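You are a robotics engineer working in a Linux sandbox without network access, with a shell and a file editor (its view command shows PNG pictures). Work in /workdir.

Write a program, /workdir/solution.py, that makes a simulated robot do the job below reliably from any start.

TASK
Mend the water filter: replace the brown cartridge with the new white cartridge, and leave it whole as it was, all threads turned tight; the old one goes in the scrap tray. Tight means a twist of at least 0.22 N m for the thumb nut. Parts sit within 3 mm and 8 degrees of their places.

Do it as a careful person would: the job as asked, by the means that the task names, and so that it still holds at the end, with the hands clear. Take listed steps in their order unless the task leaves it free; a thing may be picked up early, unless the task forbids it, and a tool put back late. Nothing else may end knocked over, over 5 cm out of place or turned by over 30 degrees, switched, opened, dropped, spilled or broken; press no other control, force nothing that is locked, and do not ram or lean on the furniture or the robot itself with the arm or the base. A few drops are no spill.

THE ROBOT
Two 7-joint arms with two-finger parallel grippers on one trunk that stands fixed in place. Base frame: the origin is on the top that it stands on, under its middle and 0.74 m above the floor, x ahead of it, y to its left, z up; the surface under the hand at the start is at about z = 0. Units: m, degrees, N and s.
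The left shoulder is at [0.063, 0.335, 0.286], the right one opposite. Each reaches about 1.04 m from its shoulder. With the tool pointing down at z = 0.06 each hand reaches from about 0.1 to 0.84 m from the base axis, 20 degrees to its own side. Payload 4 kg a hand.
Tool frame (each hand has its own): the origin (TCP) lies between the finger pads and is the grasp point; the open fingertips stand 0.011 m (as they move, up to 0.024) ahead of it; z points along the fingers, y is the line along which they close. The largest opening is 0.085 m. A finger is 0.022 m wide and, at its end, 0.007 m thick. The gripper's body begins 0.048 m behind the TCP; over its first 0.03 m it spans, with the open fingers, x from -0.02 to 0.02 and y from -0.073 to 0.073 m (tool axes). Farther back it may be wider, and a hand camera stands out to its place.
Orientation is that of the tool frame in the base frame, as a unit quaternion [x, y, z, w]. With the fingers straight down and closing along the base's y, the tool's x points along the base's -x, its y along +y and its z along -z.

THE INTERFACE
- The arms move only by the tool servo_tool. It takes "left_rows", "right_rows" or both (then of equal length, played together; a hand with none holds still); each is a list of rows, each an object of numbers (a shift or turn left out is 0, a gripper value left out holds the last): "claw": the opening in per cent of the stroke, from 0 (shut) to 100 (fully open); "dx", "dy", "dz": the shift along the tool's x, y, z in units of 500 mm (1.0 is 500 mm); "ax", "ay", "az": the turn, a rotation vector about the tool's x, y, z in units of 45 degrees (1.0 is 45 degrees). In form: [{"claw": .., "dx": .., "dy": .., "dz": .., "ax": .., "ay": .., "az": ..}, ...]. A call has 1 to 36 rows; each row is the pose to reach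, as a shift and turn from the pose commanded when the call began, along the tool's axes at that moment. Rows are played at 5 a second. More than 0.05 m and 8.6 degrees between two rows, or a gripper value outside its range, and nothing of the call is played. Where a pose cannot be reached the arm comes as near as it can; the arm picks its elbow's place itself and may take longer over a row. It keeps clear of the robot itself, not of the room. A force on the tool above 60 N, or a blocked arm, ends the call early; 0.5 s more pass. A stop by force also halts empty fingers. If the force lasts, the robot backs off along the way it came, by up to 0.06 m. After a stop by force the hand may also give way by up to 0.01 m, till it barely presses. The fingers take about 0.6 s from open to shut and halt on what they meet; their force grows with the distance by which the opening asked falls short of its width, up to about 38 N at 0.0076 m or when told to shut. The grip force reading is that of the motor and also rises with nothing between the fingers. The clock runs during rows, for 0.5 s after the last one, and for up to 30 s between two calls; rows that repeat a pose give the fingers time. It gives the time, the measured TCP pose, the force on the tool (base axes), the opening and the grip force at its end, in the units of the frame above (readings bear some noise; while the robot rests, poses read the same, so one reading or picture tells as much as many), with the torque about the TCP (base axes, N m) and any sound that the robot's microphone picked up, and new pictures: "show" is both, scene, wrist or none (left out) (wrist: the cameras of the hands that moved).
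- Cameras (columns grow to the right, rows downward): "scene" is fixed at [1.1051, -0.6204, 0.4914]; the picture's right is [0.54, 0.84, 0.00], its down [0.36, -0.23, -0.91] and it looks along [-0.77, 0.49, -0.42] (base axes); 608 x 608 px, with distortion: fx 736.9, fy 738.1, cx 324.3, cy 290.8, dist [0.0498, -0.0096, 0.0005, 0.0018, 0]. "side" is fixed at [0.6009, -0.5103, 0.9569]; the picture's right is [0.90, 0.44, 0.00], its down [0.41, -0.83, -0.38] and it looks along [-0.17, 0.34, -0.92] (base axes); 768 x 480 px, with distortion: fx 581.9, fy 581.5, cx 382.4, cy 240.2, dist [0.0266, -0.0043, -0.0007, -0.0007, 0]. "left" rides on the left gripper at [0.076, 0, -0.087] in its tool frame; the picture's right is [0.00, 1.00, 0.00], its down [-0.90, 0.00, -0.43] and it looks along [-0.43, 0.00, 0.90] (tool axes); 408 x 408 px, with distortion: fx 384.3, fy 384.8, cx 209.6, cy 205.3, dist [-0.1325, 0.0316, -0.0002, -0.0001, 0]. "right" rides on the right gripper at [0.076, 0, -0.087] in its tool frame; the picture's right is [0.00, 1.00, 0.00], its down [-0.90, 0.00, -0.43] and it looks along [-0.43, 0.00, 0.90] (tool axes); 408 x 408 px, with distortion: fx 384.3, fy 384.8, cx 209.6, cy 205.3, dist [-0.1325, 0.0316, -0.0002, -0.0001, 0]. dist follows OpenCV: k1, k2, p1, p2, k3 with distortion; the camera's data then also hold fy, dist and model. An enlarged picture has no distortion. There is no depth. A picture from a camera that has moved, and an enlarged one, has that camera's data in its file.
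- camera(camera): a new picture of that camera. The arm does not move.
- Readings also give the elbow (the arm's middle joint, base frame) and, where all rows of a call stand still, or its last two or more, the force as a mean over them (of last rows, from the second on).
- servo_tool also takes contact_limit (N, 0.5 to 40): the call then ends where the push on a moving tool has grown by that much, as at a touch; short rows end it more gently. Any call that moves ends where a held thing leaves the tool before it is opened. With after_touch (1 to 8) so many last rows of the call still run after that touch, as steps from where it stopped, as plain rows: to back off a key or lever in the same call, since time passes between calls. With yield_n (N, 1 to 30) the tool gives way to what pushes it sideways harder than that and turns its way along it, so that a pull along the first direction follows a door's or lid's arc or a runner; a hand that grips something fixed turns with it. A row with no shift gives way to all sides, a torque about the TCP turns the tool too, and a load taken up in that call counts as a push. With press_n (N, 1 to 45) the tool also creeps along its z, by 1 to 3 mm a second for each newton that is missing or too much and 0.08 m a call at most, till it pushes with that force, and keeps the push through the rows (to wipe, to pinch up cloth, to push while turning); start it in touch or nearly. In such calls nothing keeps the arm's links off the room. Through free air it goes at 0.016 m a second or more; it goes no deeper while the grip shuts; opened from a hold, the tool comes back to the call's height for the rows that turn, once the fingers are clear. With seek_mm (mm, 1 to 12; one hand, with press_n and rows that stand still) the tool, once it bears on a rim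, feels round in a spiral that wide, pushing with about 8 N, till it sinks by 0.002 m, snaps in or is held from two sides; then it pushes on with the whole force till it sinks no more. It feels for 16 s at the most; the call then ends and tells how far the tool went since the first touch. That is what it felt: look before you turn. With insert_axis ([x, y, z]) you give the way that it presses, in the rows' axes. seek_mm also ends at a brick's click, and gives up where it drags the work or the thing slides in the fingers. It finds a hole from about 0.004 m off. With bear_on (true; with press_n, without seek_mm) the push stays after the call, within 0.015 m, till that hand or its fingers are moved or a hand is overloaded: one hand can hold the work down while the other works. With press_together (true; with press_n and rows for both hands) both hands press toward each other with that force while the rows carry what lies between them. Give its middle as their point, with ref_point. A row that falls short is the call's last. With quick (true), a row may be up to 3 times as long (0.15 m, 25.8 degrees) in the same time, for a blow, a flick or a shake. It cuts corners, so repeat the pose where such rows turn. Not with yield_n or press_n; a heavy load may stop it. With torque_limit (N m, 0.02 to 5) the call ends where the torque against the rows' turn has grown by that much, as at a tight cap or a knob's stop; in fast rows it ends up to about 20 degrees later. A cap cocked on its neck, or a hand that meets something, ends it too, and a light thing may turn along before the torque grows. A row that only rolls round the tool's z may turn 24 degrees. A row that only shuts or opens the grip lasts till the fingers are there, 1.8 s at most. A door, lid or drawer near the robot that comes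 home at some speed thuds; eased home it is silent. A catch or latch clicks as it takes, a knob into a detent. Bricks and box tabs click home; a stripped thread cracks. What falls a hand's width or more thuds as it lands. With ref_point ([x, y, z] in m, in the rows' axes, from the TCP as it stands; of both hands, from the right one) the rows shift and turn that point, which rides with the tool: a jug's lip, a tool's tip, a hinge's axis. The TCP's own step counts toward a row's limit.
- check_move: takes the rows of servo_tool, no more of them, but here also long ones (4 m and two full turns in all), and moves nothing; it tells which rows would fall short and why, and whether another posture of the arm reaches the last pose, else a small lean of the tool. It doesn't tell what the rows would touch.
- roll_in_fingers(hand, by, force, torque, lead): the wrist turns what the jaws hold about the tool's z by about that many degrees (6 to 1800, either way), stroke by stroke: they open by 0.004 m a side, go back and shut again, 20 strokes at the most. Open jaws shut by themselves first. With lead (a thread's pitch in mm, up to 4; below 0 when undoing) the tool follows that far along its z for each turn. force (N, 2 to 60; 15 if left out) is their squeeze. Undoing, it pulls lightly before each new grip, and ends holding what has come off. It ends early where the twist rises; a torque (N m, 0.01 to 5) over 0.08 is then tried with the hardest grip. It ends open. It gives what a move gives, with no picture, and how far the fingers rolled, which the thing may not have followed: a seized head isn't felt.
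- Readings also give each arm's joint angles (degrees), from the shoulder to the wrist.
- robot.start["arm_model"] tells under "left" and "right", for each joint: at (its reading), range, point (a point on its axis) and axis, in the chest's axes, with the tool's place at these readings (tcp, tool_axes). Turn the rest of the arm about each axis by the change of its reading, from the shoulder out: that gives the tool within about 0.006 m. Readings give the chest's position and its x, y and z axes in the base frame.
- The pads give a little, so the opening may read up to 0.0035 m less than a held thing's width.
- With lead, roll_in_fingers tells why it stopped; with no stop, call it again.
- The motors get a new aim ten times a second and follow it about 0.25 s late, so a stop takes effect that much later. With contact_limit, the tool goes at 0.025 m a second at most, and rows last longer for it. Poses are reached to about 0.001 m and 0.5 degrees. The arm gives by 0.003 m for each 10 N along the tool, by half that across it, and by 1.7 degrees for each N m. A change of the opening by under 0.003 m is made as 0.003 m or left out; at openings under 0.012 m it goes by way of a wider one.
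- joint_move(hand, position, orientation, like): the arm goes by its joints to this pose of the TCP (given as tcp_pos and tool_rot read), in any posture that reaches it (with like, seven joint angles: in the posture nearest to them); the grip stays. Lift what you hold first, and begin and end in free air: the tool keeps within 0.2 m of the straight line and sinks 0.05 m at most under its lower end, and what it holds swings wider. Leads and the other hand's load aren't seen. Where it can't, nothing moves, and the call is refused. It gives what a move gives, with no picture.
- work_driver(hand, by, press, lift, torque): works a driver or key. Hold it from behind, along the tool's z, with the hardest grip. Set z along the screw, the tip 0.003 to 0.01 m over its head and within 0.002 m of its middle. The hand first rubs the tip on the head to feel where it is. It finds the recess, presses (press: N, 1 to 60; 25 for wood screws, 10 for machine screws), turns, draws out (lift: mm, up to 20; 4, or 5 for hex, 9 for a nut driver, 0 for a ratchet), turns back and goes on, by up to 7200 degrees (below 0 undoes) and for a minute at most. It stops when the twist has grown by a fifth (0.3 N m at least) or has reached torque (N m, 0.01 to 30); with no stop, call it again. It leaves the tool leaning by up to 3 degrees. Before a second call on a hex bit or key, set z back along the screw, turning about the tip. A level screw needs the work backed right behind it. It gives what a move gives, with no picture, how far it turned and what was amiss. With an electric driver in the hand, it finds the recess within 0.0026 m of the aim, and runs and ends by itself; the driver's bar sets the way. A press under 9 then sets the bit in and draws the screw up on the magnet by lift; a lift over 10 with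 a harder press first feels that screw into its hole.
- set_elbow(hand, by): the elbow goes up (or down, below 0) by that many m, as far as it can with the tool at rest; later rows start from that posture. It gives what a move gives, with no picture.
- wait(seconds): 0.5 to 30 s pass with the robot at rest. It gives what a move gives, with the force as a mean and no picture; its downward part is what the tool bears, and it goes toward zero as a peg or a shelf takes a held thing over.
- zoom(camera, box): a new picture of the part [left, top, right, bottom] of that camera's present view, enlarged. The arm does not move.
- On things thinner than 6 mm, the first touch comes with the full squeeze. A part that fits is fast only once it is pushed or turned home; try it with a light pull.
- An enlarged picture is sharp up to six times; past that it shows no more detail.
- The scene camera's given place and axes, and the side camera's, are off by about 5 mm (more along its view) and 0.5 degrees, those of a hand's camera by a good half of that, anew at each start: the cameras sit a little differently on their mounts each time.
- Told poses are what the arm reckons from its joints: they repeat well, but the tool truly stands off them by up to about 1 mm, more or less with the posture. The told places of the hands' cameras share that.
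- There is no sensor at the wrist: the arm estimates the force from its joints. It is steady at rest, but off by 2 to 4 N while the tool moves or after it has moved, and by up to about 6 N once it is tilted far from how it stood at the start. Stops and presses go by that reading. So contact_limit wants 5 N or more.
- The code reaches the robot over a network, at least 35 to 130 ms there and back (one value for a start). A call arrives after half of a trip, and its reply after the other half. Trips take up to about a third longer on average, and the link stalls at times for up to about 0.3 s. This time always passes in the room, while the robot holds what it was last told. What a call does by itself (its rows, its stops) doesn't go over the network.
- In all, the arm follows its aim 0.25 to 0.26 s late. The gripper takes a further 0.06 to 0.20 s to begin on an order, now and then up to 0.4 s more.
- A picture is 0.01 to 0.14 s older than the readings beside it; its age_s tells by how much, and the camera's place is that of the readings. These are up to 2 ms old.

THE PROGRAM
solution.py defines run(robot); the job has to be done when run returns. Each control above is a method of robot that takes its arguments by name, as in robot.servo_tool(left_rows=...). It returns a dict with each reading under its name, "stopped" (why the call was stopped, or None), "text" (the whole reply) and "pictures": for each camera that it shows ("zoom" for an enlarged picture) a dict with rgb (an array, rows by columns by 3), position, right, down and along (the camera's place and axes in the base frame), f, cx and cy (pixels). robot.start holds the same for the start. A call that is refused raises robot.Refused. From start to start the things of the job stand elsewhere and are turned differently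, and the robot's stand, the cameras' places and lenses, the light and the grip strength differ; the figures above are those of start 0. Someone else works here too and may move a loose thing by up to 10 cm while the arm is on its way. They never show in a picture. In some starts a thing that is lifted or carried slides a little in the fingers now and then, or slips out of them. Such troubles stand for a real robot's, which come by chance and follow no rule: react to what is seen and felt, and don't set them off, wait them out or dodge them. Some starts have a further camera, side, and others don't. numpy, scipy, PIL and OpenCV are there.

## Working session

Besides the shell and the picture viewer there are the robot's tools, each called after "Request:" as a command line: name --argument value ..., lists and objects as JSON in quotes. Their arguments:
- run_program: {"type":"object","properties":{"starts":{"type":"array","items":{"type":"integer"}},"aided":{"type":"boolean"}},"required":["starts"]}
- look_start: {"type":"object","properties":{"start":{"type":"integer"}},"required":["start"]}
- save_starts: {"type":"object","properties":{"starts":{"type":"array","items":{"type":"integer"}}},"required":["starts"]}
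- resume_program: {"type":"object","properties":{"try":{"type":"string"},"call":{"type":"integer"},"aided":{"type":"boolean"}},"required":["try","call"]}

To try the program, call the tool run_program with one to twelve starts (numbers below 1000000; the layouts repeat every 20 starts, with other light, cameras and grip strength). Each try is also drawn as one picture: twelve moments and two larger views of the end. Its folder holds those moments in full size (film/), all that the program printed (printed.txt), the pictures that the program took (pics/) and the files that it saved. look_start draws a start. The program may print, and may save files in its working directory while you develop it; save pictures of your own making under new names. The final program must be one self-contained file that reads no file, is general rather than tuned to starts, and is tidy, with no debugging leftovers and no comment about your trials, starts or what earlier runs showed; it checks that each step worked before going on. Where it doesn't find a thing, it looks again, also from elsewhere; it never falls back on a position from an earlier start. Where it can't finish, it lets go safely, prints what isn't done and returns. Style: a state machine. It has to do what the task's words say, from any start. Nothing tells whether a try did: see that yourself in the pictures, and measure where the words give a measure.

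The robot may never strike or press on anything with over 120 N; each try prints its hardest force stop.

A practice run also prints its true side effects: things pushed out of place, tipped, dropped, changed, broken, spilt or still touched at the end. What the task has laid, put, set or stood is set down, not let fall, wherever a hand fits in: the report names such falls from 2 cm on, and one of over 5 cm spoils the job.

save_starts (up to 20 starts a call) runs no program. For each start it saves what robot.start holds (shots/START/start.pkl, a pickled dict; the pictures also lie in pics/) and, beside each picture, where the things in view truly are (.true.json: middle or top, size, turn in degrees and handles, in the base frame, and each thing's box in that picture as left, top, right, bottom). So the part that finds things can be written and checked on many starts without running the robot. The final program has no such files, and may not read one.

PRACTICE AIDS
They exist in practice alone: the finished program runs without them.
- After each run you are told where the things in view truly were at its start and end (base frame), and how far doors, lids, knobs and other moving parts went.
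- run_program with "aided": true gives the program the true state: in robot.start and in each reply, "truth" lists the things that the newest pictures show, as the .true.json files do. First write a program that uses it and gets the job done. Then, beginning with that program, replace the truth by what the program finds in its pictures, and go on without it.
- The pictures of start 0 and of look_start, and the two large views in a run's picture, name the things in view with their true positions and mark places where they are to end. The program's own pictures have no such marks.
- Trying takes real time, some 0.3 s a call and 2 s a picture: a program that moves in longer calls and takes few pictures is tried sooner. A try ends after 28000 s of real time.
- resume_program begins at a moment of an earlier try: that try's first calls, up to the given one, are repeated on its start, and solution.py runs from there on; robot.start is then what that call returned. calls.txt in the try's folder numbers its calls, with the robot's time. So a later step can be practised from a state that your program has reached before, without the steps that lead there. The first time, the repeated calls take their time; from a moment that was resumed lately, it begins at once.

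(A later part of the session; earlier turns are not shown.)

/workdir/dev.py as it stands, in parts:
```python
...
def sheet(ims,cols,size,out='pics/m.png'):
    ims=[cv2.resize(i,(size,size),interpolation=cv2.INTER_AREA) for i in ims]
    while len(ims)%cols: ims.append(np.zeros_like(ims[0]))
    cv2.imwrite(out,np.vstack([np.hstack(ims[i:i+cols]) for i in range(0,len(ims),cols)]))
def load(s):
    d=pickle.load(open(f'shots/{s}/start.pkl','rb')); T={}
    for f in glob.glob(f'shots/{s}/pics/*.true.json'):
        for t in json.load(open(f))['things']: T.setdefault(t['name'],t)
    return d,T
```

```bash
cd /workdir; cat src/b_vision.py; cat dev.py; cat t4.py
```

```text
# ------------------------------------------------------------------ pictures

class Camera:
    """The hand camera at one moment. `mount` corrects its told place (shift, turn)."""

    def __init__(self, data, mount):
        self.data = data
        self.remount(mount)

    def remount(self, mount):
        told = np.array([self.data[key] for key in ("right", "down", "along")], float).T
        self.eye = np.asarray(self.data["position"]) + told @ mount[:3]
        self.axes = told @ Rotation.from_rotvec(mount[3:]).as_matrix()

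    def project(self, points):
        local = (points - self.eye) @ self.axes
        flat = local[..., :2] / np.maximum(local[..., 2:], 1e-3)
        if self.data.get("dist") is not None:
            r2 = np.minimum((flat ** 2).sum(-1, keepdims=True), 1.5)
            flat = flat * (1 + self.data["dist"][0] * r2 + self.data["dist"][1] * r2 ** 2)
        return flat * [self.data["f"], self.data.get("fy") or self.data["f"]] + [self.data["cx"], self.data["cy"]]

    def pixels_per_metre(self, point):
        return self.data["f"] / max((point - self.eye) @ self.axes[:, 2], 0.03)


class View(Camera):
    """A picture of the hand camera, with the hand (TCP, axes, opening) and load that hide a part of it."""

    def __init__(self, data, mount, hand, load=None, wood_tint=None):
        super().__init__(data, mount)
        self.hand, self.load, self.known_tint = hand, load, wood_tint
        self.smooth = cv2.GaussianBlur(np.asarray(data["rgb"], np.float32), (0, 0), 1.0)
        log = np.log(self.smooth + 25)
        self.tone = np.dstack([log.mean(2), 2 * (log[..., 2] - log[..., 0]), 2 * (log[..., 1] - log[..., 0])])

    @cached_property
    def tints(self):
        """Brightness, blue against red, and green against red."""
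        log = np.log(self.smooth + 10)
        return self.smooth.mean(2), log[..., 2] - log[..., 0], log[..., 1] - log[..., 0]

    @cached_property
    def wood_tint(self):
        light, blue, green = self.tints
        wood = (light > 110) & (blue < -0.1) & (blue > -0.8) & (green > 0.65 * blue)
        if self.known_tint is not None or not wood.any():
            return self.known_tint or -0.35
        return float(np.median(blue[wood]))

    @cached_property
    def colours(self):
        """For each colour name, how well each pixel fits it (0 to 1)."""
        light, blue, green = self.tints
        wood = self.wood_tint
        reddish = ramp(green - 0.65 * blue, -0.05, -0.15) * ramp(green, -0.25, -0.4)
        return {
            "blue": ramp(blue, 0.1, 0.35),
            "black": ramp(light, 125, 85) * ramp(abs(blue + 0.1), 0.55, 0.35),
            "white": ramp(blue, 1.15 * wood, 0.7 * wood) * ramp(blue, 0.25, 0.15) * ramp(light, 55, 80),
            "pale": ramp(blue, -0.9, -0.7) * ramp(blue, 0.35, 0.2) * ramp(light, 35, 55),
            "brown": ramp(blue, wood - 0.15, wood - 0.35) * ramp(light, 150, 120),
            "red": reddish,
            "paper": ramp(blue, 0.65 * wood, 0.5 * wood) * ramp(blue, 0.2, 0.12) * ramp(light, 90, 110),
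            "wood": (ramp(blue, 0.35 * wood, 0.5 * wood) * ramp(blue, -1.05, -0.95)
                     * ramp(light, 35, 50) * (1 - reddish)),
        }

    @cached_property
    def plain_wood(self):
        """Wood with no sharp edge on it."""
        steep = np.linalg.norm(np.dstack(np.gradient(self.tone, axis=(0, 1))), axis=2) > 0.07
        return (self.colours["wood"] * ~steep).astype(np.float32)

    def edge_maps(self, slack):
        """For eight directions: is there an edge across that direction within `slack` pixels?"""
        down, right = np.gradient(self.tone, axis=(0, 1))
        slopes = [np.linalg.norm(np.cos(a) * right + np.sin(a) * down, axis=2) for a in np.arange(8) * np.pi / 8]
        disc = cv2.getStructuringElement(cv2.MORPH_ELLIPSE, (2 * slack + 1, 2 * slack + 1))
        return np.array([cv2.dilate(ramp(slopes[i] - slopes[(i + 4) % 8], 0.008, 0.04).astype(np.float32), disc)
                         for i in range(8)])

    @staticmethod
    def sample(image, pixels):
        flat = pixels.reshape(-1, 2).astype(np.float32)
        padded = np.vstack([flat, np.zeros((512 - len(flat) % 512, 2), np.float32)]).reshape(-1, 512, 2)
        values = cv2.remap(image, padded, None, cv2.INTER_LINEAR, borderMode=cv2.BORDER_REPLICATE)
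        return values.reshape(padded.size // 2, -1)[:len(flat)].reshape(pixels.shape[:-1] + image.shape[2:])

    def sees(self, points):
        """Which points (n by 3) lie in the picture, and behind neither a finger nor the load."""
        pixels = self.project(points)
        rows, columns = self.smooth.shape[:2]
        seen = (pixels > 3).all(-1) & (pixels < [columns - 4, rows - 4]).all(-1)
        tcp, axes, gap = self.hand
        eye, local = (self.eye - tcp) @ axes, (points - tcp) @ axes
        for x in (0.013, 0.0, -0.013):
            share = np.clip((x - eye[0]) / np.minimum(local[:, 0] - eye[0], -1e-6), 0, 1)
            at = eye + share[:, None] * (local - eye)
            seen &= ~((abs(at[:, 1]) > gap / 2 - 0.0015) & (abs(at[:, 0]) < 0.0135)
                      & (at[:, 2] < fingertip(gap) + 0.002))
        if self.load:
            part, pose = self.load
            for height in np.linspace(0, part.height, 12):
                to_disc = pose.foot + height * pose.axis - self.eye
                ray = unit(points - self.eye)
                with np.errstate(divide="ignore", invalid="ignore"):
                    at = ray * ((to_disc @ pose.axis) / (ray @ pose.axis))[:, None]
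                    seen &= ~(np.linalg.norm(at - to_disc, axis=1) < part.radius + 0.003)
        return seen

    def edges(self, shape, pose, spacing=0.0015):
        """The marks of a shape's outline that are in sight, their pixels and their normals."""
        marks = outline(shape, pose, self.eye, spacing)
        points, tangents = surface_points(marks, pose)
        seen = self.sees(points)
        pixels = self.project(points[seen])
        along = unit(self.project(points[seen] + 1e-4 * tangents[seen]) - pixels)
        return marks[seen], pixels, along[:, ::-1] * [-1, 1]

    def contrast(self, pixels, normals):
        return np.linalg.norm(self.sample(self.tone, pixels + normals) - self.sample(self.tone, pixels - normals),
                              axis=-1)

    def best_shift(self, pixels, normals, reach):
        """The shift of an outline, up to `reach` pixels, that lays most of it on edges."""
        steps = np.linspace(-reach, reach, 2 * int(min(reach / 1.5, 22) + 1) + 1)
        shifts = np.stack(np.meshgrid(steps, steps), -1).reshape(-1, 2)
        some = slice(None, None, max(1, len(pixels) // 120))
        width = max(1.0, 0.75 * (steps[1] - steps[0]))
        score = np.minimum(self.contrast(pixels[some] + shifts[:, None], width * normals[some]), 0.3).sum(1)
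        return shifts[score.argmax()]

    def nearest_edges(self, pixels, normals, reach):
        """For each pixel the best edge along its normal, and how distinct that is (0 to 1)."""
        steps = np.arange(-np.ceil(reach) - 1, np.ceil(reach) + 1.1, 0.5)
        profile = self.contrast(pixels[:, None] + steps[:, None] * normals[:, None], normals[:, None])
        inner = profile[:, 1:-1]
        peak = (inner >= profile[:, :-2]) & (inner > profile[:, 2:])
        best = (peak * np.sqrt(inner) * np.exp(-0.5 * (steps[1:-1] / reach) ** 2)).argmax(1)
        row = np.arange(len(pixels))
        before, top, after = (profile[row, best + i] for i in range(3))
        found = peak[row, best]
        offset = steps[best + 1] + found * 0.25 * (before - after) / np.minimum(before - 2 * top + after, -1e-6)
        return pixels + offset[:, None] * normals, found * ramp(top, 0.025, 0.1)

    def colour_match(self, shape, pose):
        """How well the worst fitting surface of a shape has its colour here (0 to 1)."""
        matches = [self.sample(self.colours[colour], self.project(points[seen])).mean()
                   for colour, points in patches(shape, pose, self.eye)
                   for seen in [self.sees(points)] if seen.sum() > 2]
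        return float(min(matches, default=1.0))


class Fit(NamedTuple):
    pose: Pose
    values: np.ndarray
    edges: float                # the share of the outline that lies on edges
    colour: float

    @property
    def score(self):
        return self.edges * (0.4 + 0.6 * self.colour)

    @property
    def good(self):
        return self.edges > 0.5 and self.colour > 0.35


def fit_outline(views, shape, pose_of, spreads, search=0.0):
    """Fit a shape to the edges in the views.

    `pose_of` turns a vector of small changes into the shape's pose; `spreads` tells how large each
    change may well be, and `search` how far (m) from the unchanged pose the shape may lie.
    """
    spreads = np.asarray(spreads, float)
    values = np.zeros(len(spreads))
    for step, reach in enumerate((0.002, 0.0015, 0.001, 0.0007, 0.0005, 0.0005)):
        pose, matches = pose_of(values), []
        for view in views:
            scale = view.pixels_per_metre(pose.foot + pose.axis * shape[0].high)
            marks, pixels, normals = view.edges(shape, pose, max(0.0012, 2.5 / scale))
            if len(marks) < 16:
                return Fit(pose, values, 0.0, 0.0)
            if step == 0 and search:
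                pixels = pixels + view.best_shift(pixels, normals, search * scale)
            targets, weights = view.nearest_edges(pixels, normals, max(reach * scale, 1.5))
            matches.append((view, marks, targets, normals / max(0.0005 * scale, 0.9), weights))

        def misses(trial):
            moved = pose_of(trial)
            return np.concatenate([((view.project(surface_points(marks, moved)[0]) - targets) * across).sum(1)
                                   for view, marks, targets, across, _ in matches])

        distinct = np.concatenate([match[-1] for match in matches])
        now = misses(values)
        slopes = np.stack([(misses(values + 0.01 * change) - now) / 0.01 for change in np.diag(spreads)], 1)
        change = np.zeros(len(spreads))
        for round_ in range(5):
            weights = distinct if step == round_ == 0 else distinct / (1 + 2 * (now + slopes @ change) ** 2)
            change = np.linalg.solve(slopes.T @ (weights[:, None] * slopes) + 2 * np.eye(len(spreads)),
                                     -slopes.T @ (weights * now) - 2 * values / spreads)
        values = values + change * spreads
    share = float((distinct * (abs(misses(values)) < 1)).mean())
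    pose = pose_of(values)
    return Fit(pose, values, share, max(view.colour_match(shape, pose) for view in views))


def fit_resting(view, shape, pose, search, height_spread=0.003):
    """Fit a shape that stands or lies near `pose`: it may be shifted, and turned about the vertical."""
    pivot = pose.axis * max(drum.high for drum in shape) / 2

    def pose_of(values):
        swing = turn(UP, values[3])
        return Pose(pose.foot + values[:3] + pivot - swing @ pivot, swing @ pose.axis)

    return fit_outline([view], shape, pose_of, [0.02, 0.02, height_spread, 15], search)


def resting_axes(part, may_lie):
    """The ways in which a part can rest on a level surface."""
    if not may_lie:
        return [UP]
    around = 180 if part.reversible else 360
    lying = [heading(a) for a in np.arange(0, around, 10 if part.height > 0.05 else 20)]
    return [UP] + ([] if part.reversible else [-UP]) + lying


def detect(view, part, places, may_lie=True):
    """Search the places (points on a surface) for a part; the fits come best first."""
    places = places[view.sees(places + UP * min(part.height / 2, part.radius))]
    if not len(places):
        return []
    scale = view.pixels_per_metre(places.mean(0) + UP * part.height / 2)
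    maps = view.edge_maps(max(1, round(0.003 * scale)))
    last = np.array(maps.shape[:0:-1]) - 1
    cells = np.unique(np.floor(places[:, :2] / 0.06), axis=0, return_inverse=True)[1].ravel()
    guesses = []
    for cell, axis in itertools.product(range(cells.max() + 1), resting_axes(part, may_lie)):
        spots = places[cells == cell]
        pose = resting(part, spots.mean(0), axis)
        shifts = (spots - spots.mean(0))[:, None]
        colour = np.ones(len(spots))
        for name, points in patches(part.shape, pose, view.eye):
            colour = np.minimum(colour, view.sample(view.colours[name], view.project(points + shifts)).mean(1))
        likely = colour > 0.3
        if not likely.any():
            continue
        marks, _, normals = view.edges(part.shape, pose, max(0.003, part.radius / 8))
        if len(marks) < 16:
            continue
        pixels = np.clip(view.project(surface_points(marks, pose)[0] + shifts[likely]).round(), 0, last).astype(int)
        direction = np.round(np.arctan2(normals[:, 1], normals[:, 0]) / (np.pi / 8)).astype(int) % 8
        scores = maps[direction, pixels[..., 1], pixels[..., 0]].mean(1) * (0.5 + 0.5 * colour[likely])
        guesses.append((scores.max(), resting(part, spots[likely][scores.argmax()], axis)))
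    guesses.sort(key=lambda guess: -guess[0])
    tried = []
    for _, pose in guesses:
        alike = [p for p in tried if np.linalg.norm(middle(part, p) - middle(part, pose)) < 0.02
                 and angle_between(p.axis, pose.axis) < 25]
        if not alike and len(tried) < 10:
            tried.append(pose)
    return sorted((fit_resting(view, part.shape, pose, 0.004, 0.002) for pose in tried), key=lambda fit: -fit.score)


import pickle,json,glob,time
exec(open('src/a_model.py').read()+open('src/b_vision.py').read())
np.set_printoptions(precision=2,suppress=True,linewidth=170)
def draw(view,shape,pose,im=None,col=(0,255,0)):
    im=np.asarray(view.data['rgb'])[:,:,::-1].copy() if im is None else im
    for p in view.edges(shape,pose)[1]: cv2.circle(im,(int(p[0]*8),int(p[1]*8)),5,col,-1,cv2.LINE_AA,3)
    return im
def sheet(ims,cols,size,out='pics/m.png'):
    ims=[cv2.resize(i,(size,size),interpolation=cv2.INTER_AREA) for i in ims]
    while len(ims)%cols: ims.append(np.zeros_like(ims[0]))
    cv2.imwrite(out,np.vstack([np.hstack(ims[i:i+cols]) for i in range(0,len(ims),cols)]))
def load(s):
    d=pickle.load(open(f'shots/{s}/start.pkl','rb')); T={}
    for f in glob.glob(f'shots/{s}/pics/*.true.json'):
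        for t in json.load(open(f))['things']: T.setdefault(t['name'],t)
    return d,T
from dev import *
def calib(L,idx,c,shape):
    vs=[View(L[i]['pic'],np.zeros(6),(L[i]['p'],L[i]['R'],L[i]['w'])) for i in idx]
    def pose_of(x):
        for v in vs: v.remount(x[3:])
        return Pose(c+x[:3],UP)
    return vs,fit_outline(vs,shape,pose_of,[.01,.01,.0005]+[.003]*3+[.006]*3,0.01)
L=pickle.load(open('runs/007_start2/log.pkl','rb')); c=np.array([0.432,-0.268,0])
import dev
for r in (0.0635,0.064,0.0645,0.065,0.0655):
  for z in (0.016,0.018,0.02,0.022):
    dev.BASE_RIM=(Drum(r,0.003,z,'t'),)
    vs,f=calib(L,range(5),c,assembly([OLD,COLLAR,HOUSING,NUT]).shape)
    print(r,z,round(f.edges,3),round(f.colour,2),f.pose.foot*1000,f.values[3:6]*1000,np.degrees(f.values[6:]))
dev.BASE_RIM=()
vs,f=calib(L,range(5),c,assembly.__globals__['HOUSING'].shape[:0]+tuple(d._replace(low=d.low+p.seat,high=d.high+p.seat) for p in (HOUSING,NUT) for d in p.shape[:1]))
print('cap only',round(f.edges,3),f.pose.foot*1000,f.values[3:6]*1000,np.degrees(f.values[6:]))
sheet([draw(v,(Drum(0.065,0.003,0.02,'t'),),f.pose) for v in vs[1:4]],3,560)
```

```bash
cd /workdir; cat lib.py; cat e4.py; cat mk.sh
```

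```text
import numpy as np, cv2, pickle
from scipy.spatial.transform import Rotation as Rot
SH=np.array([0.06,-0.33])
def azim(p): return np.degrees(np.arctan2(p[1]-SH[1],p[0]-SH[0]))
def down(yaw=0., tilt=0.):
    """tool down; yaw = direction in which the camera stands out; tilt leans the fingers toward that direction"""
    return (Rot.from_euler('z',yaw,degrees=True)*Rot.from_euler('y',-tilt,degrees=True)*Rot.from_quat([1,0,0,0])).as_matrix()
class Arm:
    def __init__(s,robot,hand='right'):
        s.r=robot; s.h=hand; s.last=robot.start; s.sync()
    def sync(s): s.cp=s.p; s.cR=s.R
    def upd(s,r): s.last=r; return r
    @property
    def p(s): return np.array(s.last[s.h+'_tcp_pos'])
    @property
    def R(s): return Rot.from_quat(s.last[s.h+'_tool_rot']).as_matrix()
    @property
    def F(s): return np.array(s.last[s.h+'_contact_force'])
    @property
    def T(s): return np.array(s.last[s.h+'_torque'])
    @property
    def w(s): return s.last[s.h+'_grip_width']
    @property
    def q(s): return s.last[s.h+'_joint angles']
    def st(s,tag='',q=False):
        e=np.round((s.p-s.cp)*1000,1); er=np.round(Rot.from_matrix(s.R@s.cR.T).as_rotvec(degrees=True),1)
        print(f"[{s.last['time']:.0f}] {tag} z={s.p[2]} e={e.tolist()} er={er.tolist()} F={s.F.tolist()} Tz={s.T[2]} w={s.w}",np.round(s.q).astype(int).tolist() if q else '',s.last['stopped'] or '')
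    def rows(s,p,R,step=0.03,ang=7.,claw=None,hold=0):
        d=s.cR.T@(p-s.cp); rv=Rot.from_matrix(s.cR.T@R).as_rotvec(degrees=True)
        n=int(min(36-hold,max(1,np.ceil(np.linalg.norm(d)/step),np.ceil(np.linalg.norm(rv)/ang))))
        out=[]
        for i in list(range(1,n+1))+[n]*hold:
            a=d*i/n/0.5; b=rv*i/n/45
            row=dict(dx=a[0],dy=a[1],dz=a[2],ax=b[0],ay=b[1],az=b[2])
            if claw is not None: row['claw']=claw
            out.append({k:float(v) for k,v in row.items()})
        return out
    def servo(s,rows,**k):
        r=s.upd(s.r.servo_tool(**{s.h+'_rows':rows},**k))
        if r['stopped'] or 'press_n' in k: s.sync()
        else:
            l=rows[-1]; g=lambda *n: np.array([l.get(x,0.) for x in n])
            s.cp=s.cp+s.cR@g('dx','dy','dz')*0.5
            s.cR=s.cR@Rot.from_rotvec(g('ax','ay','az')*45,degrees=True).as_matrix()
        return r
    def go(s,p=None,R=None,step=0.03,ang=7.,claw=None,hold=0,**k):
        p=s.cp if p is None else np.array(p,float); R=s.cR if R is None else R
        return s.servo(s.rows(p,R,step,ang,claw,hold),**k)
    def settle(s):
        p,R=s.cp,s.cR
        s.sync(); s.go(p,R,hold=1)
    def roll(s,deg,rate=23.,**k):
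        n=int(np.ceil(abs(deg)/rate))
        return s.servo([dict(az=-deg*i/n/45.) for i in range(1,n+1)],**k)
    def jmove(s,p,R):
        az=azim(p); yaw=np.degrees(np.arctan2(R[1,0],R[0,0]))
        s.upd(s.r.joint_move(hand=s.h,position=list(map(float,p)),orientation=Rot.from_matrix(R).as_quat().tolist(),like=[az,20,0,90,0,60,(yaw-az+180)%360-180])); s.sync()
    def claw(s,c,**k): return s.servo([dict(claw=float(c))],**k)
    def pic(s,cam=None): return s.r.camera(camera=cam or s.h)
def truth(r,name):
    for t in r.get('truth',[]):
        if t['name']==name: return t
def tr(r,*names):
    print('      ',[(n[:9],t['centre'],t['yaw'],t['tilt']) for n in names for t in [truth(r,n)] if t])
def zoom_at(robot,cam,P,half):
    c=robot.start['pictures'][cam]
    d=np.array(P)-c['position']; z=d@c['along']
    u=c['cx']+c['f']*(d@c['right'])/z; v=c['cy']+c['f']*(d@c['down'])/z; h=half*c['f']/z
    return robot.zoom(camera=cam,box=[int(u-h),int(v-h),int(u+h),int(v+h)])
LOG=[]
def snap(a,tag,P=None,half=0.045):
    """wrist picture (zoomed on P), logged with the tool pose"""
    if P is None: r=a.r.camera(camera='right'); pic=r['pictures']['right']
    else:
        d=a.R.T@(np.array(P)-a.p)-[0.076,0,-0.087]
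        z=d@[-0.43,0,0.903]; u=209.6+384*d[1]/z; v=205.3+384*(d@[-0.903,0,-0.43])/z; h=min(203,half*384/z)
        u=np.clip(u,h,408-h); v=np.clip(v,h,408-h)
        r=a.r.zoom(camera='right',box=[int(u-h),int(v-h),int(u+h),int(v+h)]); pic=r['pictures']['zoom']
    LOG.append(dict(tag=tag,pic=dict(pic),p=a.p,R=a.R,w=a.w,truth=r.get('truth')))
    pickle.dump(LOG,open('log.pkl','wb'))
    return r
def run(robot):
    l=Arm(robot,'left'); a=Arm(robot)
    l.go(l.p+[0,0,0.06]); l.go([0.45,0.3,0.42],step=0.045)
    a.last=l.last
    a.jmove([0.45,-0.2,0.42],down(15,25)); a.st('survey',1); snap(a,'survey')
    a.go([0.7,-0.17,0.38],down(15,30),step=0.045); a.st('survey',1); r=snap(a,'survey')
    W=truth(r,'white cartridge')
    a.go([0.35,-0.2,0.38],down(15,5),step=0.045); a.st('survey',1); r=snap(a,'survey')
    tray=np.array(truth(r,'scrap tray')['centre'])*[1,1,0]
    c=np.array(truth(robot.start,'thumb nut')['centre'])*[1,1,0]
    az=azim(c); Z=np.array([0,0,1.])
    a.go(c+0.25*Z,down(az)); a.st('over',1); snap(a,'cap',c+0.117*Z)
    a.go(c+0.18*Z,down(az)); a.st('over',1); snap(a,'cap',c+0.117*Z)
    a.roll(110); a.st('over',1); snap(a,'cap',c+0.117*Z)
    a.roll(-220); a.st('over',1); snap(a,'cap',c+0.117*Z)
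    a.go(c+0.143*Z,step=0.01,claw=55); a.settle(); a.st('at',1); snap(a,'cap',c+0.117*Z)
    for i in range(16):
        a.claw(0); 
        if i<3: a.st('grip')
        a.roll(220); a.st('turned',i%4==0)
        if i>=9:
            p=a.cp.copy()
            a.go(p+0.003*Z,hold=2); a.st('pull')
            if a.F[2]>-4: break
            a.go(p)
        a.claw(55); a.roll(-220); a.go(a.cp+0.00125*220/360*Z)
    tr(a.pic(),'thumb nut','filter base')
    a.go(c+0.19*Z,step=0.01); a.roll(-110); snap(a,'nut held',a.p,0.035); snap(a,'rod',c+0.125*Z,0.035)
    spots=[c+[-0.09,-0.13,0],c+[0.01,-0.16,0],c+[0.11,-0.13,0]]
    def put(P,z,name):
        a.go([P[0],P[1],a.cp[2]]); a.go(P+(z+0.012)*Z); a.st('above')
        a.go(P+(z-0.006)*Z,step=0.002,contact_limit=6); a.st('touch '+name)
        a.claw(100*(a.w+0.02)/0.085); a.go(P+(z+0.06)*Z); r=snap(a,name+' parked',P+(z-0.01)*Z,0.05); tr(r,name,'filter base'); a.go(P+0.2*Z)
    put(spots[0],0.027,'thumb nut')
    for name,zg,zb,zl,w,P in [('filter housing',0.113,0.022,0.24,0.058,spots[2]),('sealing collar',0.123,0.098,0.17,0.036,spots[1]),('brown cartridge',0.096,0.022,0.22,0.04,tray+0.004*Z)]:
        a.go(c+0.2*Z,down(az),claw=100*(w+0.022)/0.085); a.go(c+0.17*Z); snap(a,name+' on',c+0.11*Z,0.05)
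        a.go(c+zg*Z,step=0.012); a.settle(); a.claw(0); a.st('grip '+name)
        for dz in (0.003,0.006,0.012): a.go(c+(zg+dz)*Z,step=0.002); a.st('  lift')
        a.go(c+zl*Z,step=0.012); a.st('up'); r=snap(a,name+' held',a.p-0.02*Z,0.06); tr(r,name,'filter base')
        zoom_at(robot,'scene',c+0.15*Z,0.08)
        put(P,zg-zb,name)
    a.go(c+0.2*Z,down(az)); a.go(c+0.17*Z);snap(a,'bare',c+0.11*Z,0.05); zoom_at(robot,'scene',c+0.06*Z,0.08)
    w=np.array(W['centre']); a.go(c+0.2*Z); a.go([w[0],w[1],0.2]); a.go(w+0.09*Z); snap(a,'white',w,0.06); a.st('white',1)
#!/bin/bash
cat lib.py $1 > solution.py
```

View /workdir/start0/pics/000_scene.png

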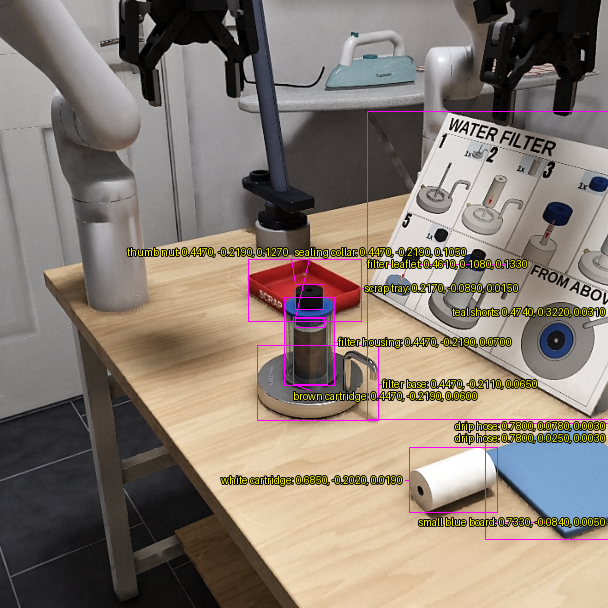

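```bash
cd /workdir; python3 -c "
from dev import *
for s in range(20):
    d,T=load(s)
    print(s,list(d['pictures']),np.round(d['right_tcp_pos'],2),np.round(d['left_tcp_pos'],2))
    print('    ',[(n[:10],np.round(t['centre'],3).tolist(),t.get('yaw')) for n,t in T.items() if n in('thumb nut','white cartridge','scrap tray')])
d,T=load(0)
for n,t in T.items(): print(t)
print(d['arm_model']['right'])
"; cat runs/005_start4/printed.txt | tail -70; ls runs/005_start4 runs/005_start4/*
```

```text
0 ['scene', 'right', 'left', 'side'] [ 0.35 -0.3   0.36] [0.54 0.02 0.33]
     [('white cart', [0.685, -0.202, 0.019], -5.0), ('thumb nut', [0.447, -0.219, 0.127], -30.0), ('scrap tray', [0.217, -0.089, 0.015], 4.0)]
1 ['scene', 'right', 'left', 'side'] [ 0.35 -0.3   0.37] [0.54 0.06 0.35]
     [('white cart', [0.722, -0.104, 0.048], 136.0), ('thumb nut', [0.499, -0.215, 0.127], -41.0), ('scrap tray', [0.287, -0.079, 0.015], 6.0)]
2 ['scene', 'right', 'left', 'side'] [ 0.37 -0.57  0.37] [ 0.54 -0.01  0.32]
     [('white cart', [0.676, -0.173, 0.048], 83.0), ('thumb nut', [0.432, -0.268, 0.127], 1.0)]
3 ['scene', 'right', 'left', 'side'] [ 0.35 -0.3   0.38] [ 0.54 -0.01  0.29]
     [('white cart', [0.715, -0.255, 0.019], 180.0), ('thumb nut', [0.423, -0.175, 0.127], -58.0)]
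4 ['scene', 'right', 'left', 'side'] [ 0.38 -0.25  0.36] [0.45 0.07 0.37]
     [('white cart', [0.73, -0.152, 0.048], -139.0), ('thumb nut', [0.447, -0.129, 0.127], -17.0), ('scrap tray', [0.198, -0.145, 0.015], -1.0)]
5 ['scene', 'right', 'left', 'side'] [ 0.41 -0.22  0.39] [0.36 0.11 0.37]
     [('white cart', [0.738, -0.102, 0.048], -10.0), ('thumb nut', [0.555, -0.096, 0.127], -4.0), ('scrap tray', [0.314, -0.126, 0.015], 30.0)]
6 ['scene', 'right', 'left', 'side'] [ 0.37 -0.27  0.37] [0.46 0.03 0.37]
     [('white cart', [0.766, -0.157, 0.048], 176.0), ('thumb nut', [0.514, -0.159, 0.127], -5.0), ('scrap tray', [0.227, -0.136, 0.015], -18.0)]
7 ['scene', 'right', 'left', 'side'] [ 0.38 -0.27  0.38] [0.46 0.05 0.38]
     [('white cart', [0.79, -0.208, 0.02], 176.0), ('thumb nut', [0.482, -0.135, 0.127], -30.0), ('scrap tray', [0.256, -0.14, 0.015], 7.0)]
8 ['scene', 'right', 'left', 'side'] [ 0.51 -0.52  0.31] [0.54 0.04 0.31]
     [('white cart', [0.873, -0.232, 0.02], 19.0), ('thumb nut', [0.56, -0.269, 0.127], -48.0)]
9 ['scene', 'right', 'left', 'side'] [ 0.36 -0.29  0.37] [0.54 0.05 0.34]
     [('white cart', [0.832, -0.147, 0.048], 59.0), ('thumb nut', [0.484, -0.171, 0.127], 32.0), ('scrap tray', [0.24, -0.079, 0.015], -1.0)]
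10 ['scene', 'right', 'left', 'side'] [ 0.37 -0.28  0.33] [0.54 0.04 0.33]
     [('white cart', [0.796, -0.036, 0.048], 45.0), ('thumb nut', [0.551, -0.162, 0.127], 8.0), ('scrap tray', [0.286, -0.094, 0.015], -7.0)]
11 ['scene', 'right', 'left', 'side'] [ 0.46 -0.39  0.3 ] [0.54 0.02 0.31]
     [('white cart', [0.748, -0.139, 0.048], 128.0), ('thumb nut', [0.512, -0.195, 0.127], 58.0)]
12 ['scene', 'right', 'left', 'side'] [ 0.41 -0.43  0.36] [0.46 0.01 0.36]
     [('white cart', [0.764, -0.101, 0.048], 115.0), ('thumb nut', [0.512, -0.2, 0.127], -5.0)]
13 ['scene', 'right', 'left', 'side'] [ 0.36 -0.29  0.37] [0.54 0.06 0.34]
     [('white cart', [0.635, -0.198, 0.048], -28.0), ('thumb nut', [0.501, -0.185, 0.127], 7.0), ('scrap tray', [0.182, -0.135, 0.015], 7.0)]
14 ['scene', 'right', 'left', 'side'] [ 0.53 -0.41  0.29] [0.54 0.06 0.31]
     [('white cart', [0.799, -0.064, 0.048], 65.0), ('thumb nut', [0.556, -0.114, 0.127], -25.0), ('scrap tray', [0.271, -0.075, 0.015], 2.0)]
15 ['scene', 'right', 'left', 'side'] [ 0.35 -0.3   0.38] [0.54 0.04 0.32]
     [('white cart', [0.703, -0.158, 0.048], -71.0), ('thumb nut', [0.502, -0.148, 0.127], -1.0), ('scrap tray', [0.232, -0.094, 0.015], -3.0)]
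16 ['scene', 'right', 'left', 'side'] [ 0.43 -0.45  0.39] [0.54 0.01 0.31]
     [('white cart', [0.687, -0.084, 0.048], -170.0), ('thumb nut', [0.473, -0.21, 0.127], 46.0)]
17 ['scene', 'right', 'left', 'side'] [ 0.35 -0.29  0.38] [0.54 0.08 0.33]
     [('white cart', [0.629, -0.143, 0.048], -5.0), ('thumb nut', [0.42, -0.169, 0.127], 14.0)]
18 ['scene', 'right', 'left', 'side'] [ 0.41 -0.35  0.3 ] [0.54 0.08 0.35]
     [('white cart', [0.76, -0.064, 0.048], 161.0), ('thumb nut', [0.52, -0.149, 0.127], 65.0), ('scrap tray', [0.249, -0.118, 0.015], -4.0)]
19 ['scene', 'right', 'left', 'side'] [ 0.47 -0.49  0.35] [ 0.54 -0.05  0.3 ]
     [('white cart', [0.658, -0.191, 0.048], -19.0), ('thumb nut', [0.413, -0.182, 0.127], 28.0)]
{'name': 'filter base', 'centre': [0.447, -0.211, 0.065], 'size': [0.16, 0.142, 0.129], 'yaw': -30.0, 'tilt': 0, 'foot_top_z': [0.0, 0.129], 'box': [339, 222, 438, 305]}
{'name': 'white cartridge', 'centre': [0.685, -0.202, 0.019], 'size': [0.04, 0.04, 0.076], 'yaw': -5.0, 'tilt': 90, 'foot_top_z': [-0.009, 0.048], 'box': [488, 292, 531, 344]}
{'name': 'sealing collar', 'centre': [0.447, -0.219, 0.105], 'size': [0.036, 0.036, 0.014], 'yaw': -30.0, 'tilt': 0, 'foot_top_z': [0.098, 0.112]}
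{'name': 'filter housing', 'centre': [0.447, -0.219, 0.07], 'size': [0.058, 0.058, 0.095], 'yaw': -30.0, 'tilt': 0, 'foot_top_z': [0.022, 0.117], 'box': [358, 228, 395, 281]}
{'name': 'thumb nut', 'centre': [0.447, -0.219, 0.127], 'size': [0.034, 0.034, 0.019], 'yaw': -30.0, 'tilt': 0, 'foot_top_z': [0.117, 0.136], 'box': [366, 231, 387, 255]}
{'name': 'brown cartridge', 'centre': [0.447, -0.219, 0.06], 'size': [0.04, 0.04, 0.076], 'yaw': -30.0, 'tilt': 0, 'foot_top_z': [0.022, 0.098], 'box': [365, 259, 389, 277]}
{'name': 'filter leaflet', 'centre': [0.461, 0.108, 0.133], 'size': [0.42, 0.193, 0.265], 'yaw': 2.0, 'tilt': 0, 'foot_top_z': [0.0, 0.265], 'box': [340, -2, 628, 211]}
{'name': 'small blue board', 'centre': [0.733, -0.084, 0.005], 'size': [0.13, 0.13, 0.01], 'yaw': -8.0, 'tilt': 0, 'foot_top_z': [0.0, 0.01], 'box': [508, 226, 610, 324]}
{'name': 'drip hose', 'centre': [0.78, 0.025, 0.003], 'corners': [[0.854, 0.008, 0.007], [0.854, 0.042, 0.007], [0.716, 0.038, 0.002], [0.715, 0.012, 0.002]], 'top_z': 0.007, 'box': [566, 211, 650, 258]}
{'name': 'scrap tray', 'centre': [0.217, -0.089, 0.015], 'size': [0.15, 0.12, 0.03], 'yaw': 4.0, 'tilt': 0, 'foot_top_z': [0.0, 0.03], 'box': [267, 124, 346, 197]}
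{'name': 'teal shorts', 'centre': [0.474, 0.322, 0.031], 'corners': [[0.567, 0.218, 0.001], [0.614, 0.362, 0.003], [0.364, 0.405, 0.002], [0.361, 0.268, 0.034]], 'top_z': 0.099, 'own_corners': [[0.441, 0.269, 0.001], [0.541, 0.23, 0.001], [0.543, 0.406, 0.001], [0.412, 0.349, 0.002]], 'lies_open': 0.2, 'neck': [0.389, 0.407, 0.001], 'box': [484, -2, 509, 12]}
{'at': [109.45, -32.56, 63.82, 101.82, 28.92, 93.44, 132.24], 'range': [[-175.0, 175.0], [-126.0, 126.0], [-175.0, 175.0], [2.0, 145.0], [-175.0, 175.0], [-117.0, 117.0], [-175.0, 175.0]], 'point': [[0.06, -0.33, -0.1283], [0.0651, -0.3282, 0.0], [0.1088, -0.4328, 0.1774], [0.1422, -0.536, 0.3578], [0.2777, -0.3782, 0.3733], [0.3486, -0.2997, 0.3796], [0.3484, -0.2996, 0.2122]], 'axis': [[0.0, 0.0, 1.0], [-0.9429, -0.3331, 0.0], [-0.1792, 0.5074, -0.8429], [-0.668, 0.5662, 0.4829], [-0.6703, -0.7397, -0.0598], [-0.741, 0.6715, 0.0001], [0.0003, 0.0001, 1.0]], 'slides': [False, False, False, False, False, False, False], 'tcp': [0.3483, -0.2996, 0.0701], 'tool_axes': [[-1.0, -0.001, 0.0003], [-0.001, 1.0, -0.0001], [-0.0003, -0.0001, -1.0]]}
[11] survey z=0.42 e=[0.0, 0.0, 0.0] er=[0.0, 0.0, 0.0] F=[-0.8, -0.9, -0.8] Tz=0.1 w=0.0852 [12, -4, -7, 95, 1, 64, -4] 
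[13] survey z=0.38 e=[0.5, -0.1, 0.0] er=[-0.2, 0.2, 0.2] F=[-0.6, -0.2, 0.1] Tz=0.1 w=0.0852 [8, 28, -11, 65, 6, 58, -3] 
[15] survey z=0.38 e=[-0.3, -0.2, 0.0] er=[0.1, -0.2, -0.2] F=[0.4, -0.4, -0.2] Tz=0.03 w=0.0852 [10, -3, -14, 96, 0, 82, -9] 
[17] over z=0.249 e=[-0.1, 0.1, -1.0] er=[-0.2, 0.1, -0.0] F=[-1.2, 0.2, 0.0] Tz=0.1 w=0.0852 [16, 22, -17, 92, 7, 68, -6] 
[18] over z=0.1797 e=[-0.2, -0.4, -0.3] er=[-0.1, -0.0, -0.0] F=[-0.9, -0.3, 1.5] Tz=0.07 w=0.0852 [16, 26, -16, 99, 8, 56, -8] 
[20] over z=0.1801 e=[-0.2, -0.4, 0.1] er=[0.0, 0.0, 0.1] F=[-0.4, 0.1, -0.2] Tz=0.02 w=0.0852 [-16, 64, -95, 98, 63, 91, 54] 
[24] over z=0.1799 e=[-0.1, -0.4, -0.1] er=[0.1, 0.1, -0.2] F=[-0.9, 0.4, 0.9] Tz=-0.01 w=0.0852 [70, 40, 70, 101, -40, 69, -71] 
[28] at z=0.1428 e=[-0.1, -0.4, -0.2] er=[0.1, 0.1, 0.4] F=[0.6, -0.1, 0.9] Tz=0.02 w=0.0472 [69, 42, 67, 104, -43, 64, -68] 
[29] grip z=0.1431 e=[0.6, -0.2, 0.1] er=[0.1, -0.1, 0.4] F=[2.3, -1.5, 1.0] Tz=-0.02 w=0.0336  
[33] turned z=0.1436 e=[-0.5, 1.5, 0.6] er=[0.1, -0.3, 0.2] F=[-0.1, 2.0, 2.5] Tz=-0.09 w=0.0336 [-14, 53, -76, 101, 54, 72, 61] 
[40] grip z=0.1433 e=[0.4, -0.5, -0.5] er=[-0.1, -0.3, 0.3] F=[2.8, 1.2, 0.1] Tz=0.02 w=0.0328  
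[43] turned z=0.1443 e=[-1.0, 1.8, 0.5] er=[0.1, -0.4, 0.2] F=[-2.1, 2.6, 1.1] Tz=0.04 w=0.0328  
[50] grip z=0.1449 e=[0.6, 0.0, 0.4] er=[-0.2, -0.0, 0.1] F=[2.3, 0.5, 1.7] Tz=-0.02 w=0.0336  
[53] turned z=0.1456 e=[-0.4, 1.6, 1.1] er=[0.2, -0.4, -0.0] F=[0.8, 3.6, 1.9] Tz=-0.01 w=0.0336  
[64] turned z=0.1458 e=[-0.5, 1.4, 0.5] er=[0.1, -0.1, 0.2] F=[-1.4, 1.1, 2.2] Tz=0.14 w=0.0336  
[74] turned z=0.1469 e=[-0.6, 1.3, 0.8] er=[0.0, -0.3, 0.1] F=[-0.7, 2.1, 1.8] Tz=0.02 w=0.0328 [-14, 52, -76, 101, 54, 72, 61] 
[84] turned z=0.1479 e=[-0.1, 1.0, 1.1] er=[-0.1, -0.5, 0.1] F=[0.6, 1.6, 1.8] Tz=-0.1 w=0.0336  
[94] turned z=0.1489 e=[-0.2, 0.9, 1.3] er=[0.1, -0.3, 0.1] F=[1.0, 2.1, 1.4] Tz=0.01 w=0.0336  
[103] turned z=0.1497 e=[-0.1, 1.0, 1.4] er=[-0.0, -0.4, 0.4] F=[-0.9, 0.9, 1.5] Tz=-0.01 w=0.0328  
[113] turned z=0.1499 e=[-0.5, 1.0, 0.8] er=[0.0, -0.3, 0.4] F=[-1.2, 3.1, 1.5] Tz=-0.04 w=0.0336 [-14, 52, -76, 101, 54, 72, 62] 
[122] turned z=0.1513 e=[-0.1, 0.6, 1.4] er=[-0.2, -0.2, 0.4] F=[0.3, 1.3, 2.4] Tz=-0.05 w=0.0336  
[123] pull z=0.1518 e=[-0.4, 0.7, -1.1] er=[-0.2, -0.2, 0.2] F=[1.7, 2.6, -0.3] Tz=-0.06 w=0.0336  
       [('thumb nut', [0.447, -0.129, 0.135], 23.0, 1), ('filter ba', [0.445, -0.122, 0.065], -17.0, 0)]
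[130] above z=0.0393 e=[-0.6, -0.7, 0.3] er=[-0.3, -0.3, 0.2] F=[0.2, 0.1, 1.2] Tz=-0.01 w=0.0336  
[133] touch thumb nut z=0.0267 e=[0.0, 0.0, 0.0] er=[0.0, 0.0, 0.0] F=[0.2, 0.6, 1.5] Tz=0.06 w=0.0336  stopped in row 10 (right hand): the force on the tool changed by as much as was asked; the commanded pose now lies on the row's line, as far along as the tool got
       [('thumb nut', [0.356, -0.261, 0.01], -86.0, 0), ('filter ba', [0.445, -0.122, 0.065], -17.0, 0)]
[143] grip filter housing z=0.1131 e=[-0.4, 0.0, 0.1] er=[0.1, 0.0, -0.3] F=[-0.1, -1.3, 0.5] Tz=0.04 w=0.058  
[144]   lift z=0.1158 e=[-0.6, -0.3, -0.2] er=[0.1, 0.0, -0.3] F=[-0.3, -0.5, -1.0] Tz=0.01 w=0.058  
[145]   lift z=0.1188 e=[-0.9, -0.2, -0.2] er=[0.1, 0.0, -0.3] F=[-0.1, -0.4, -1.3] Tz=0.04 w=0.058  
[146]   lift z=0.1251 e=[-0.6, -0.1, 0.1] er=[0.1, 0.0, -0.3] F=[-0.2, 0.0, -1.4] Tz=-0.07 w=0.058  
[149] up z=0.2406 e=[-0.3, -0.1, 0.6] er=[0.1, 0.0, -0.3] F=[-1.3, 0.0, -0.9] Tz=-0.07 w=0.058  
       [('filter ho', [0.447, -0.129, 0.197], -17.0, 0), ('filter ba', [0.445, -0.122, 0.065], -17.0, 0)]
[152] above z=0.1026 e=[-0.4, 0.1, -0.4] er=[0.0, -0.0, -0.3] F=[-0.9, 0.0, -0.6] Tz=-0.04 w=0.058  
[154] touch filter housing z=0.091 e=[0.0, 0.0, 0.0] er=[0.0, 0.0, 0.0] F=[-0.8, 0.4, 0.8] Tz=0.03 w=0.058  stopped in row 9 (right hand): the force on the tool changed by as much as was asked; the commanded pose now lies on the row's line, as far along as the tool got
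       [('filter ho', [0.556, -0.259, 0.048], -17.0, 0), ('filter ba', [0.445, -0.122, 0.065], -17.0, 0)]
[164] grip sealing collar z=0.1228 e=[-0.1, -0.5, -0.2] er=[0.2, 0.1, 0.1] F=[-0.8, -0.1, 0.2] Tz=0.1 w=0.0348  
[165]   lift z=0.1264 e=[-0.3, -0.3, 0.4] er=[0.2, 0.1, 0.1] F=[-0.7, -0.4, -1.2] Tz=-0.02 w=0.0348  
[166]   lift z=0.1296 e=[0.0, 0.2, 0.6] er=[0.2, 0.2, 0.1] F=[-0.4, -0.2, -1.3] Tz=-0.01 w=0.0348  
[168]   lift z=0.1357 e=[0.0, 0.3, 0.7] er=[0.2, 0.1, 0.1] F=[-1.8, -0.4, -0.1] Tz=0.07 w=0.0348  
[169] up z=0.1704 e=[-0.4, -0.3, 0.4] er=[0.2, 0.1, 0.1] F=[-0.8, -0.8, 0.7] Tz=0.09 w=0.0348  
       [('sealing c', [0.447, -0.129, 0.153], -17.0, 0), ('filter ba', [0.445, -0.122, 0.065], -17.0, 0)]
[172] above z=0.0368 e=[0.3, -0.7, -0.2] er=[0.1, 0.0, 0.1] F=[-0.2, 1.0, -0.3] Tz=0.11 w=0.0348  
[175] touch sealing collar z=0.0247 e=[0.0, 0.0, 0.0] er=[0.0, 0.0, 0.0] F=[-0.3, 0.4, 0.8] Tz=-0.06 w=0.0348  stopped in row 9 (right hand): the force on the tool changed by as much as was asked; the commanded pose now lies on the row's line, as far along as the tool got
       [('sealing c', [0.457, -0.289, 0.007], -17.0, 0), ('filter ba', [0.445, -0.122, 0.065], -17.0, 0)]
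[186] grip brown cartridge z=0.0966 e=[0.6, 0.2, 0.6] er=[0.1, 0.2, -0.0] F=[-0.4, 0.3, 1.2] Tz=0.0 w=0.0384  
[187]   lift z=0.0992 e=[-0.1, -0.3, 0.2] er=[0.1, 0.2, -0.0] F=[-0.4, -0.1, -0.9] Tz=0.07 w=0.0384  
[188]   lift z=0.1022 e=[-0.1, -0.2, 0.2] er=[0.1, 0.2, -0.0] F=[-0.4, -0.2, -0.8] Tz=-0.04 w=0.0384  
[189]   lift z=0.1086 e=[0.2, -0.3, 0.6] er=[0.1, 0.2, -0.0] F=[-0.2, -0.4, -1.3] Tz=0.02 w=0.0384  
[191] up z=0.2213 e=[0.3, 0.0, 1.3] er=[0.2, 0.1, -0.0] F=[-0.5, -0.7, -1.7] Tz=-0.03 w=0.0384  
       [('brown car', [0.447, -0.129, 0.185], -17.0, 0), ('filter ba', [0.445, -0.122, 0.065], -17.0, 0)]
[195] above z=0.0903 e=[0.5, -0.1, 0.3] er=[0.2, 0.2, -0.0] F=[0.2, 0.5, -0.5] Tz=0.17 w=0.0384  
[198] touch brown cartridge z=0.0783 e=[0.0, 0.0, 0.0] er=[0.0, 0.0, 0.0] F=[-0.7, 0.6, 1.7] Tz=0.02 w=0.0384  stopped in row 8 (right hand): the force on the tool changed by as much as was asked; the commanded pose now lies on the row's line, as far along as the tool got
       [('brown car', [0.198, -0.145, 0.042], -18.0, 0), ('filter ba', [0.445, -0.122, 0.065], -17.0, 0)]
[209] white z=0.1395 e=[-0.1, 0.5, 1.5] er=[-0.2, -0.2, 0.1] F=[-0.2, -0.3, 0.0] Tz=0.04 w=0.0592 [15, 64, 1, 29, 0, 86, 13] 
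runs/005_start4/calls.txt
runs/005_start4/film.png
runs/005_start4/log.pkl
runs/005_start4/printed.txt
runs/005_start4/solution.py

runs/005_start4:
calls.txt
film
film.png
log.pkl
pics
printed.txt
solution.py

runs/005_start4/film:
00_0s.png
01_25s.png
02_38s.png
03_54s.png
04_70s.png
05_81s.png
06_100s.png
07_114s.png
08_138s.png
09_163s.png
10_183s.png
11_209s.png

runs/005_start4/pics:
000_left.json
000_left.png
000_right.json
000_right.png
000_scene.json
000_scene.png
000_side.json
000_side.png
005_right.json
005_right.png
007_right.json
007_right.png
009_right.json
009_right.png
012_zoom.json
012_zoom.png
014_zoom.json
014_zoom.png
016_zoom.json
016_zoom.png
019_zoom.json
019_zoom.png
022_zoom.json
022_zoom.png
087_right.json
087_right.png
090_zoom.json
090_zoom.png
091_zoom.json
091_zoom.png
098_zoom.json
098_zoom.png
103_zoom.json
103_zoom.png
112_zoom.json
112_zoom.png
113_zoom.json
113_zoom.png
120_zoom.json
120_zoom.png
124_zoom.json
124_zoom.png
133_zoom.json
133_zoom.png
134_zoom.json
134_zoom.png
141_zoom.json
141_zoom.png
145_zoom.json
145_zoom.png
154_zoom.json
154_zoom.png
155_zoom.json
155_zoom.png
162_zoom.json
162_zoom.png
167_zoom.json
167_zoom.png
168_zoom.json
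168_zoom.png
172_zoom.json
172_zoom.png
```

```bash
cd /workdir; cat > t5.py <<'E'
from dev import *
L=pickle.load(open('runs/005_start4/log.pkl','rb'))
ims=[np.asarray(l['pic']['rgb'])[:,:,::-1].copy() for l in L]
for i,im in enumerate(ims): cv2.putText(im,str(i),(5,25),0,0.9,(0,0,255),2)
sheet(ims,6,250)
E
python3 t5.py
```

```text
(no output)
```

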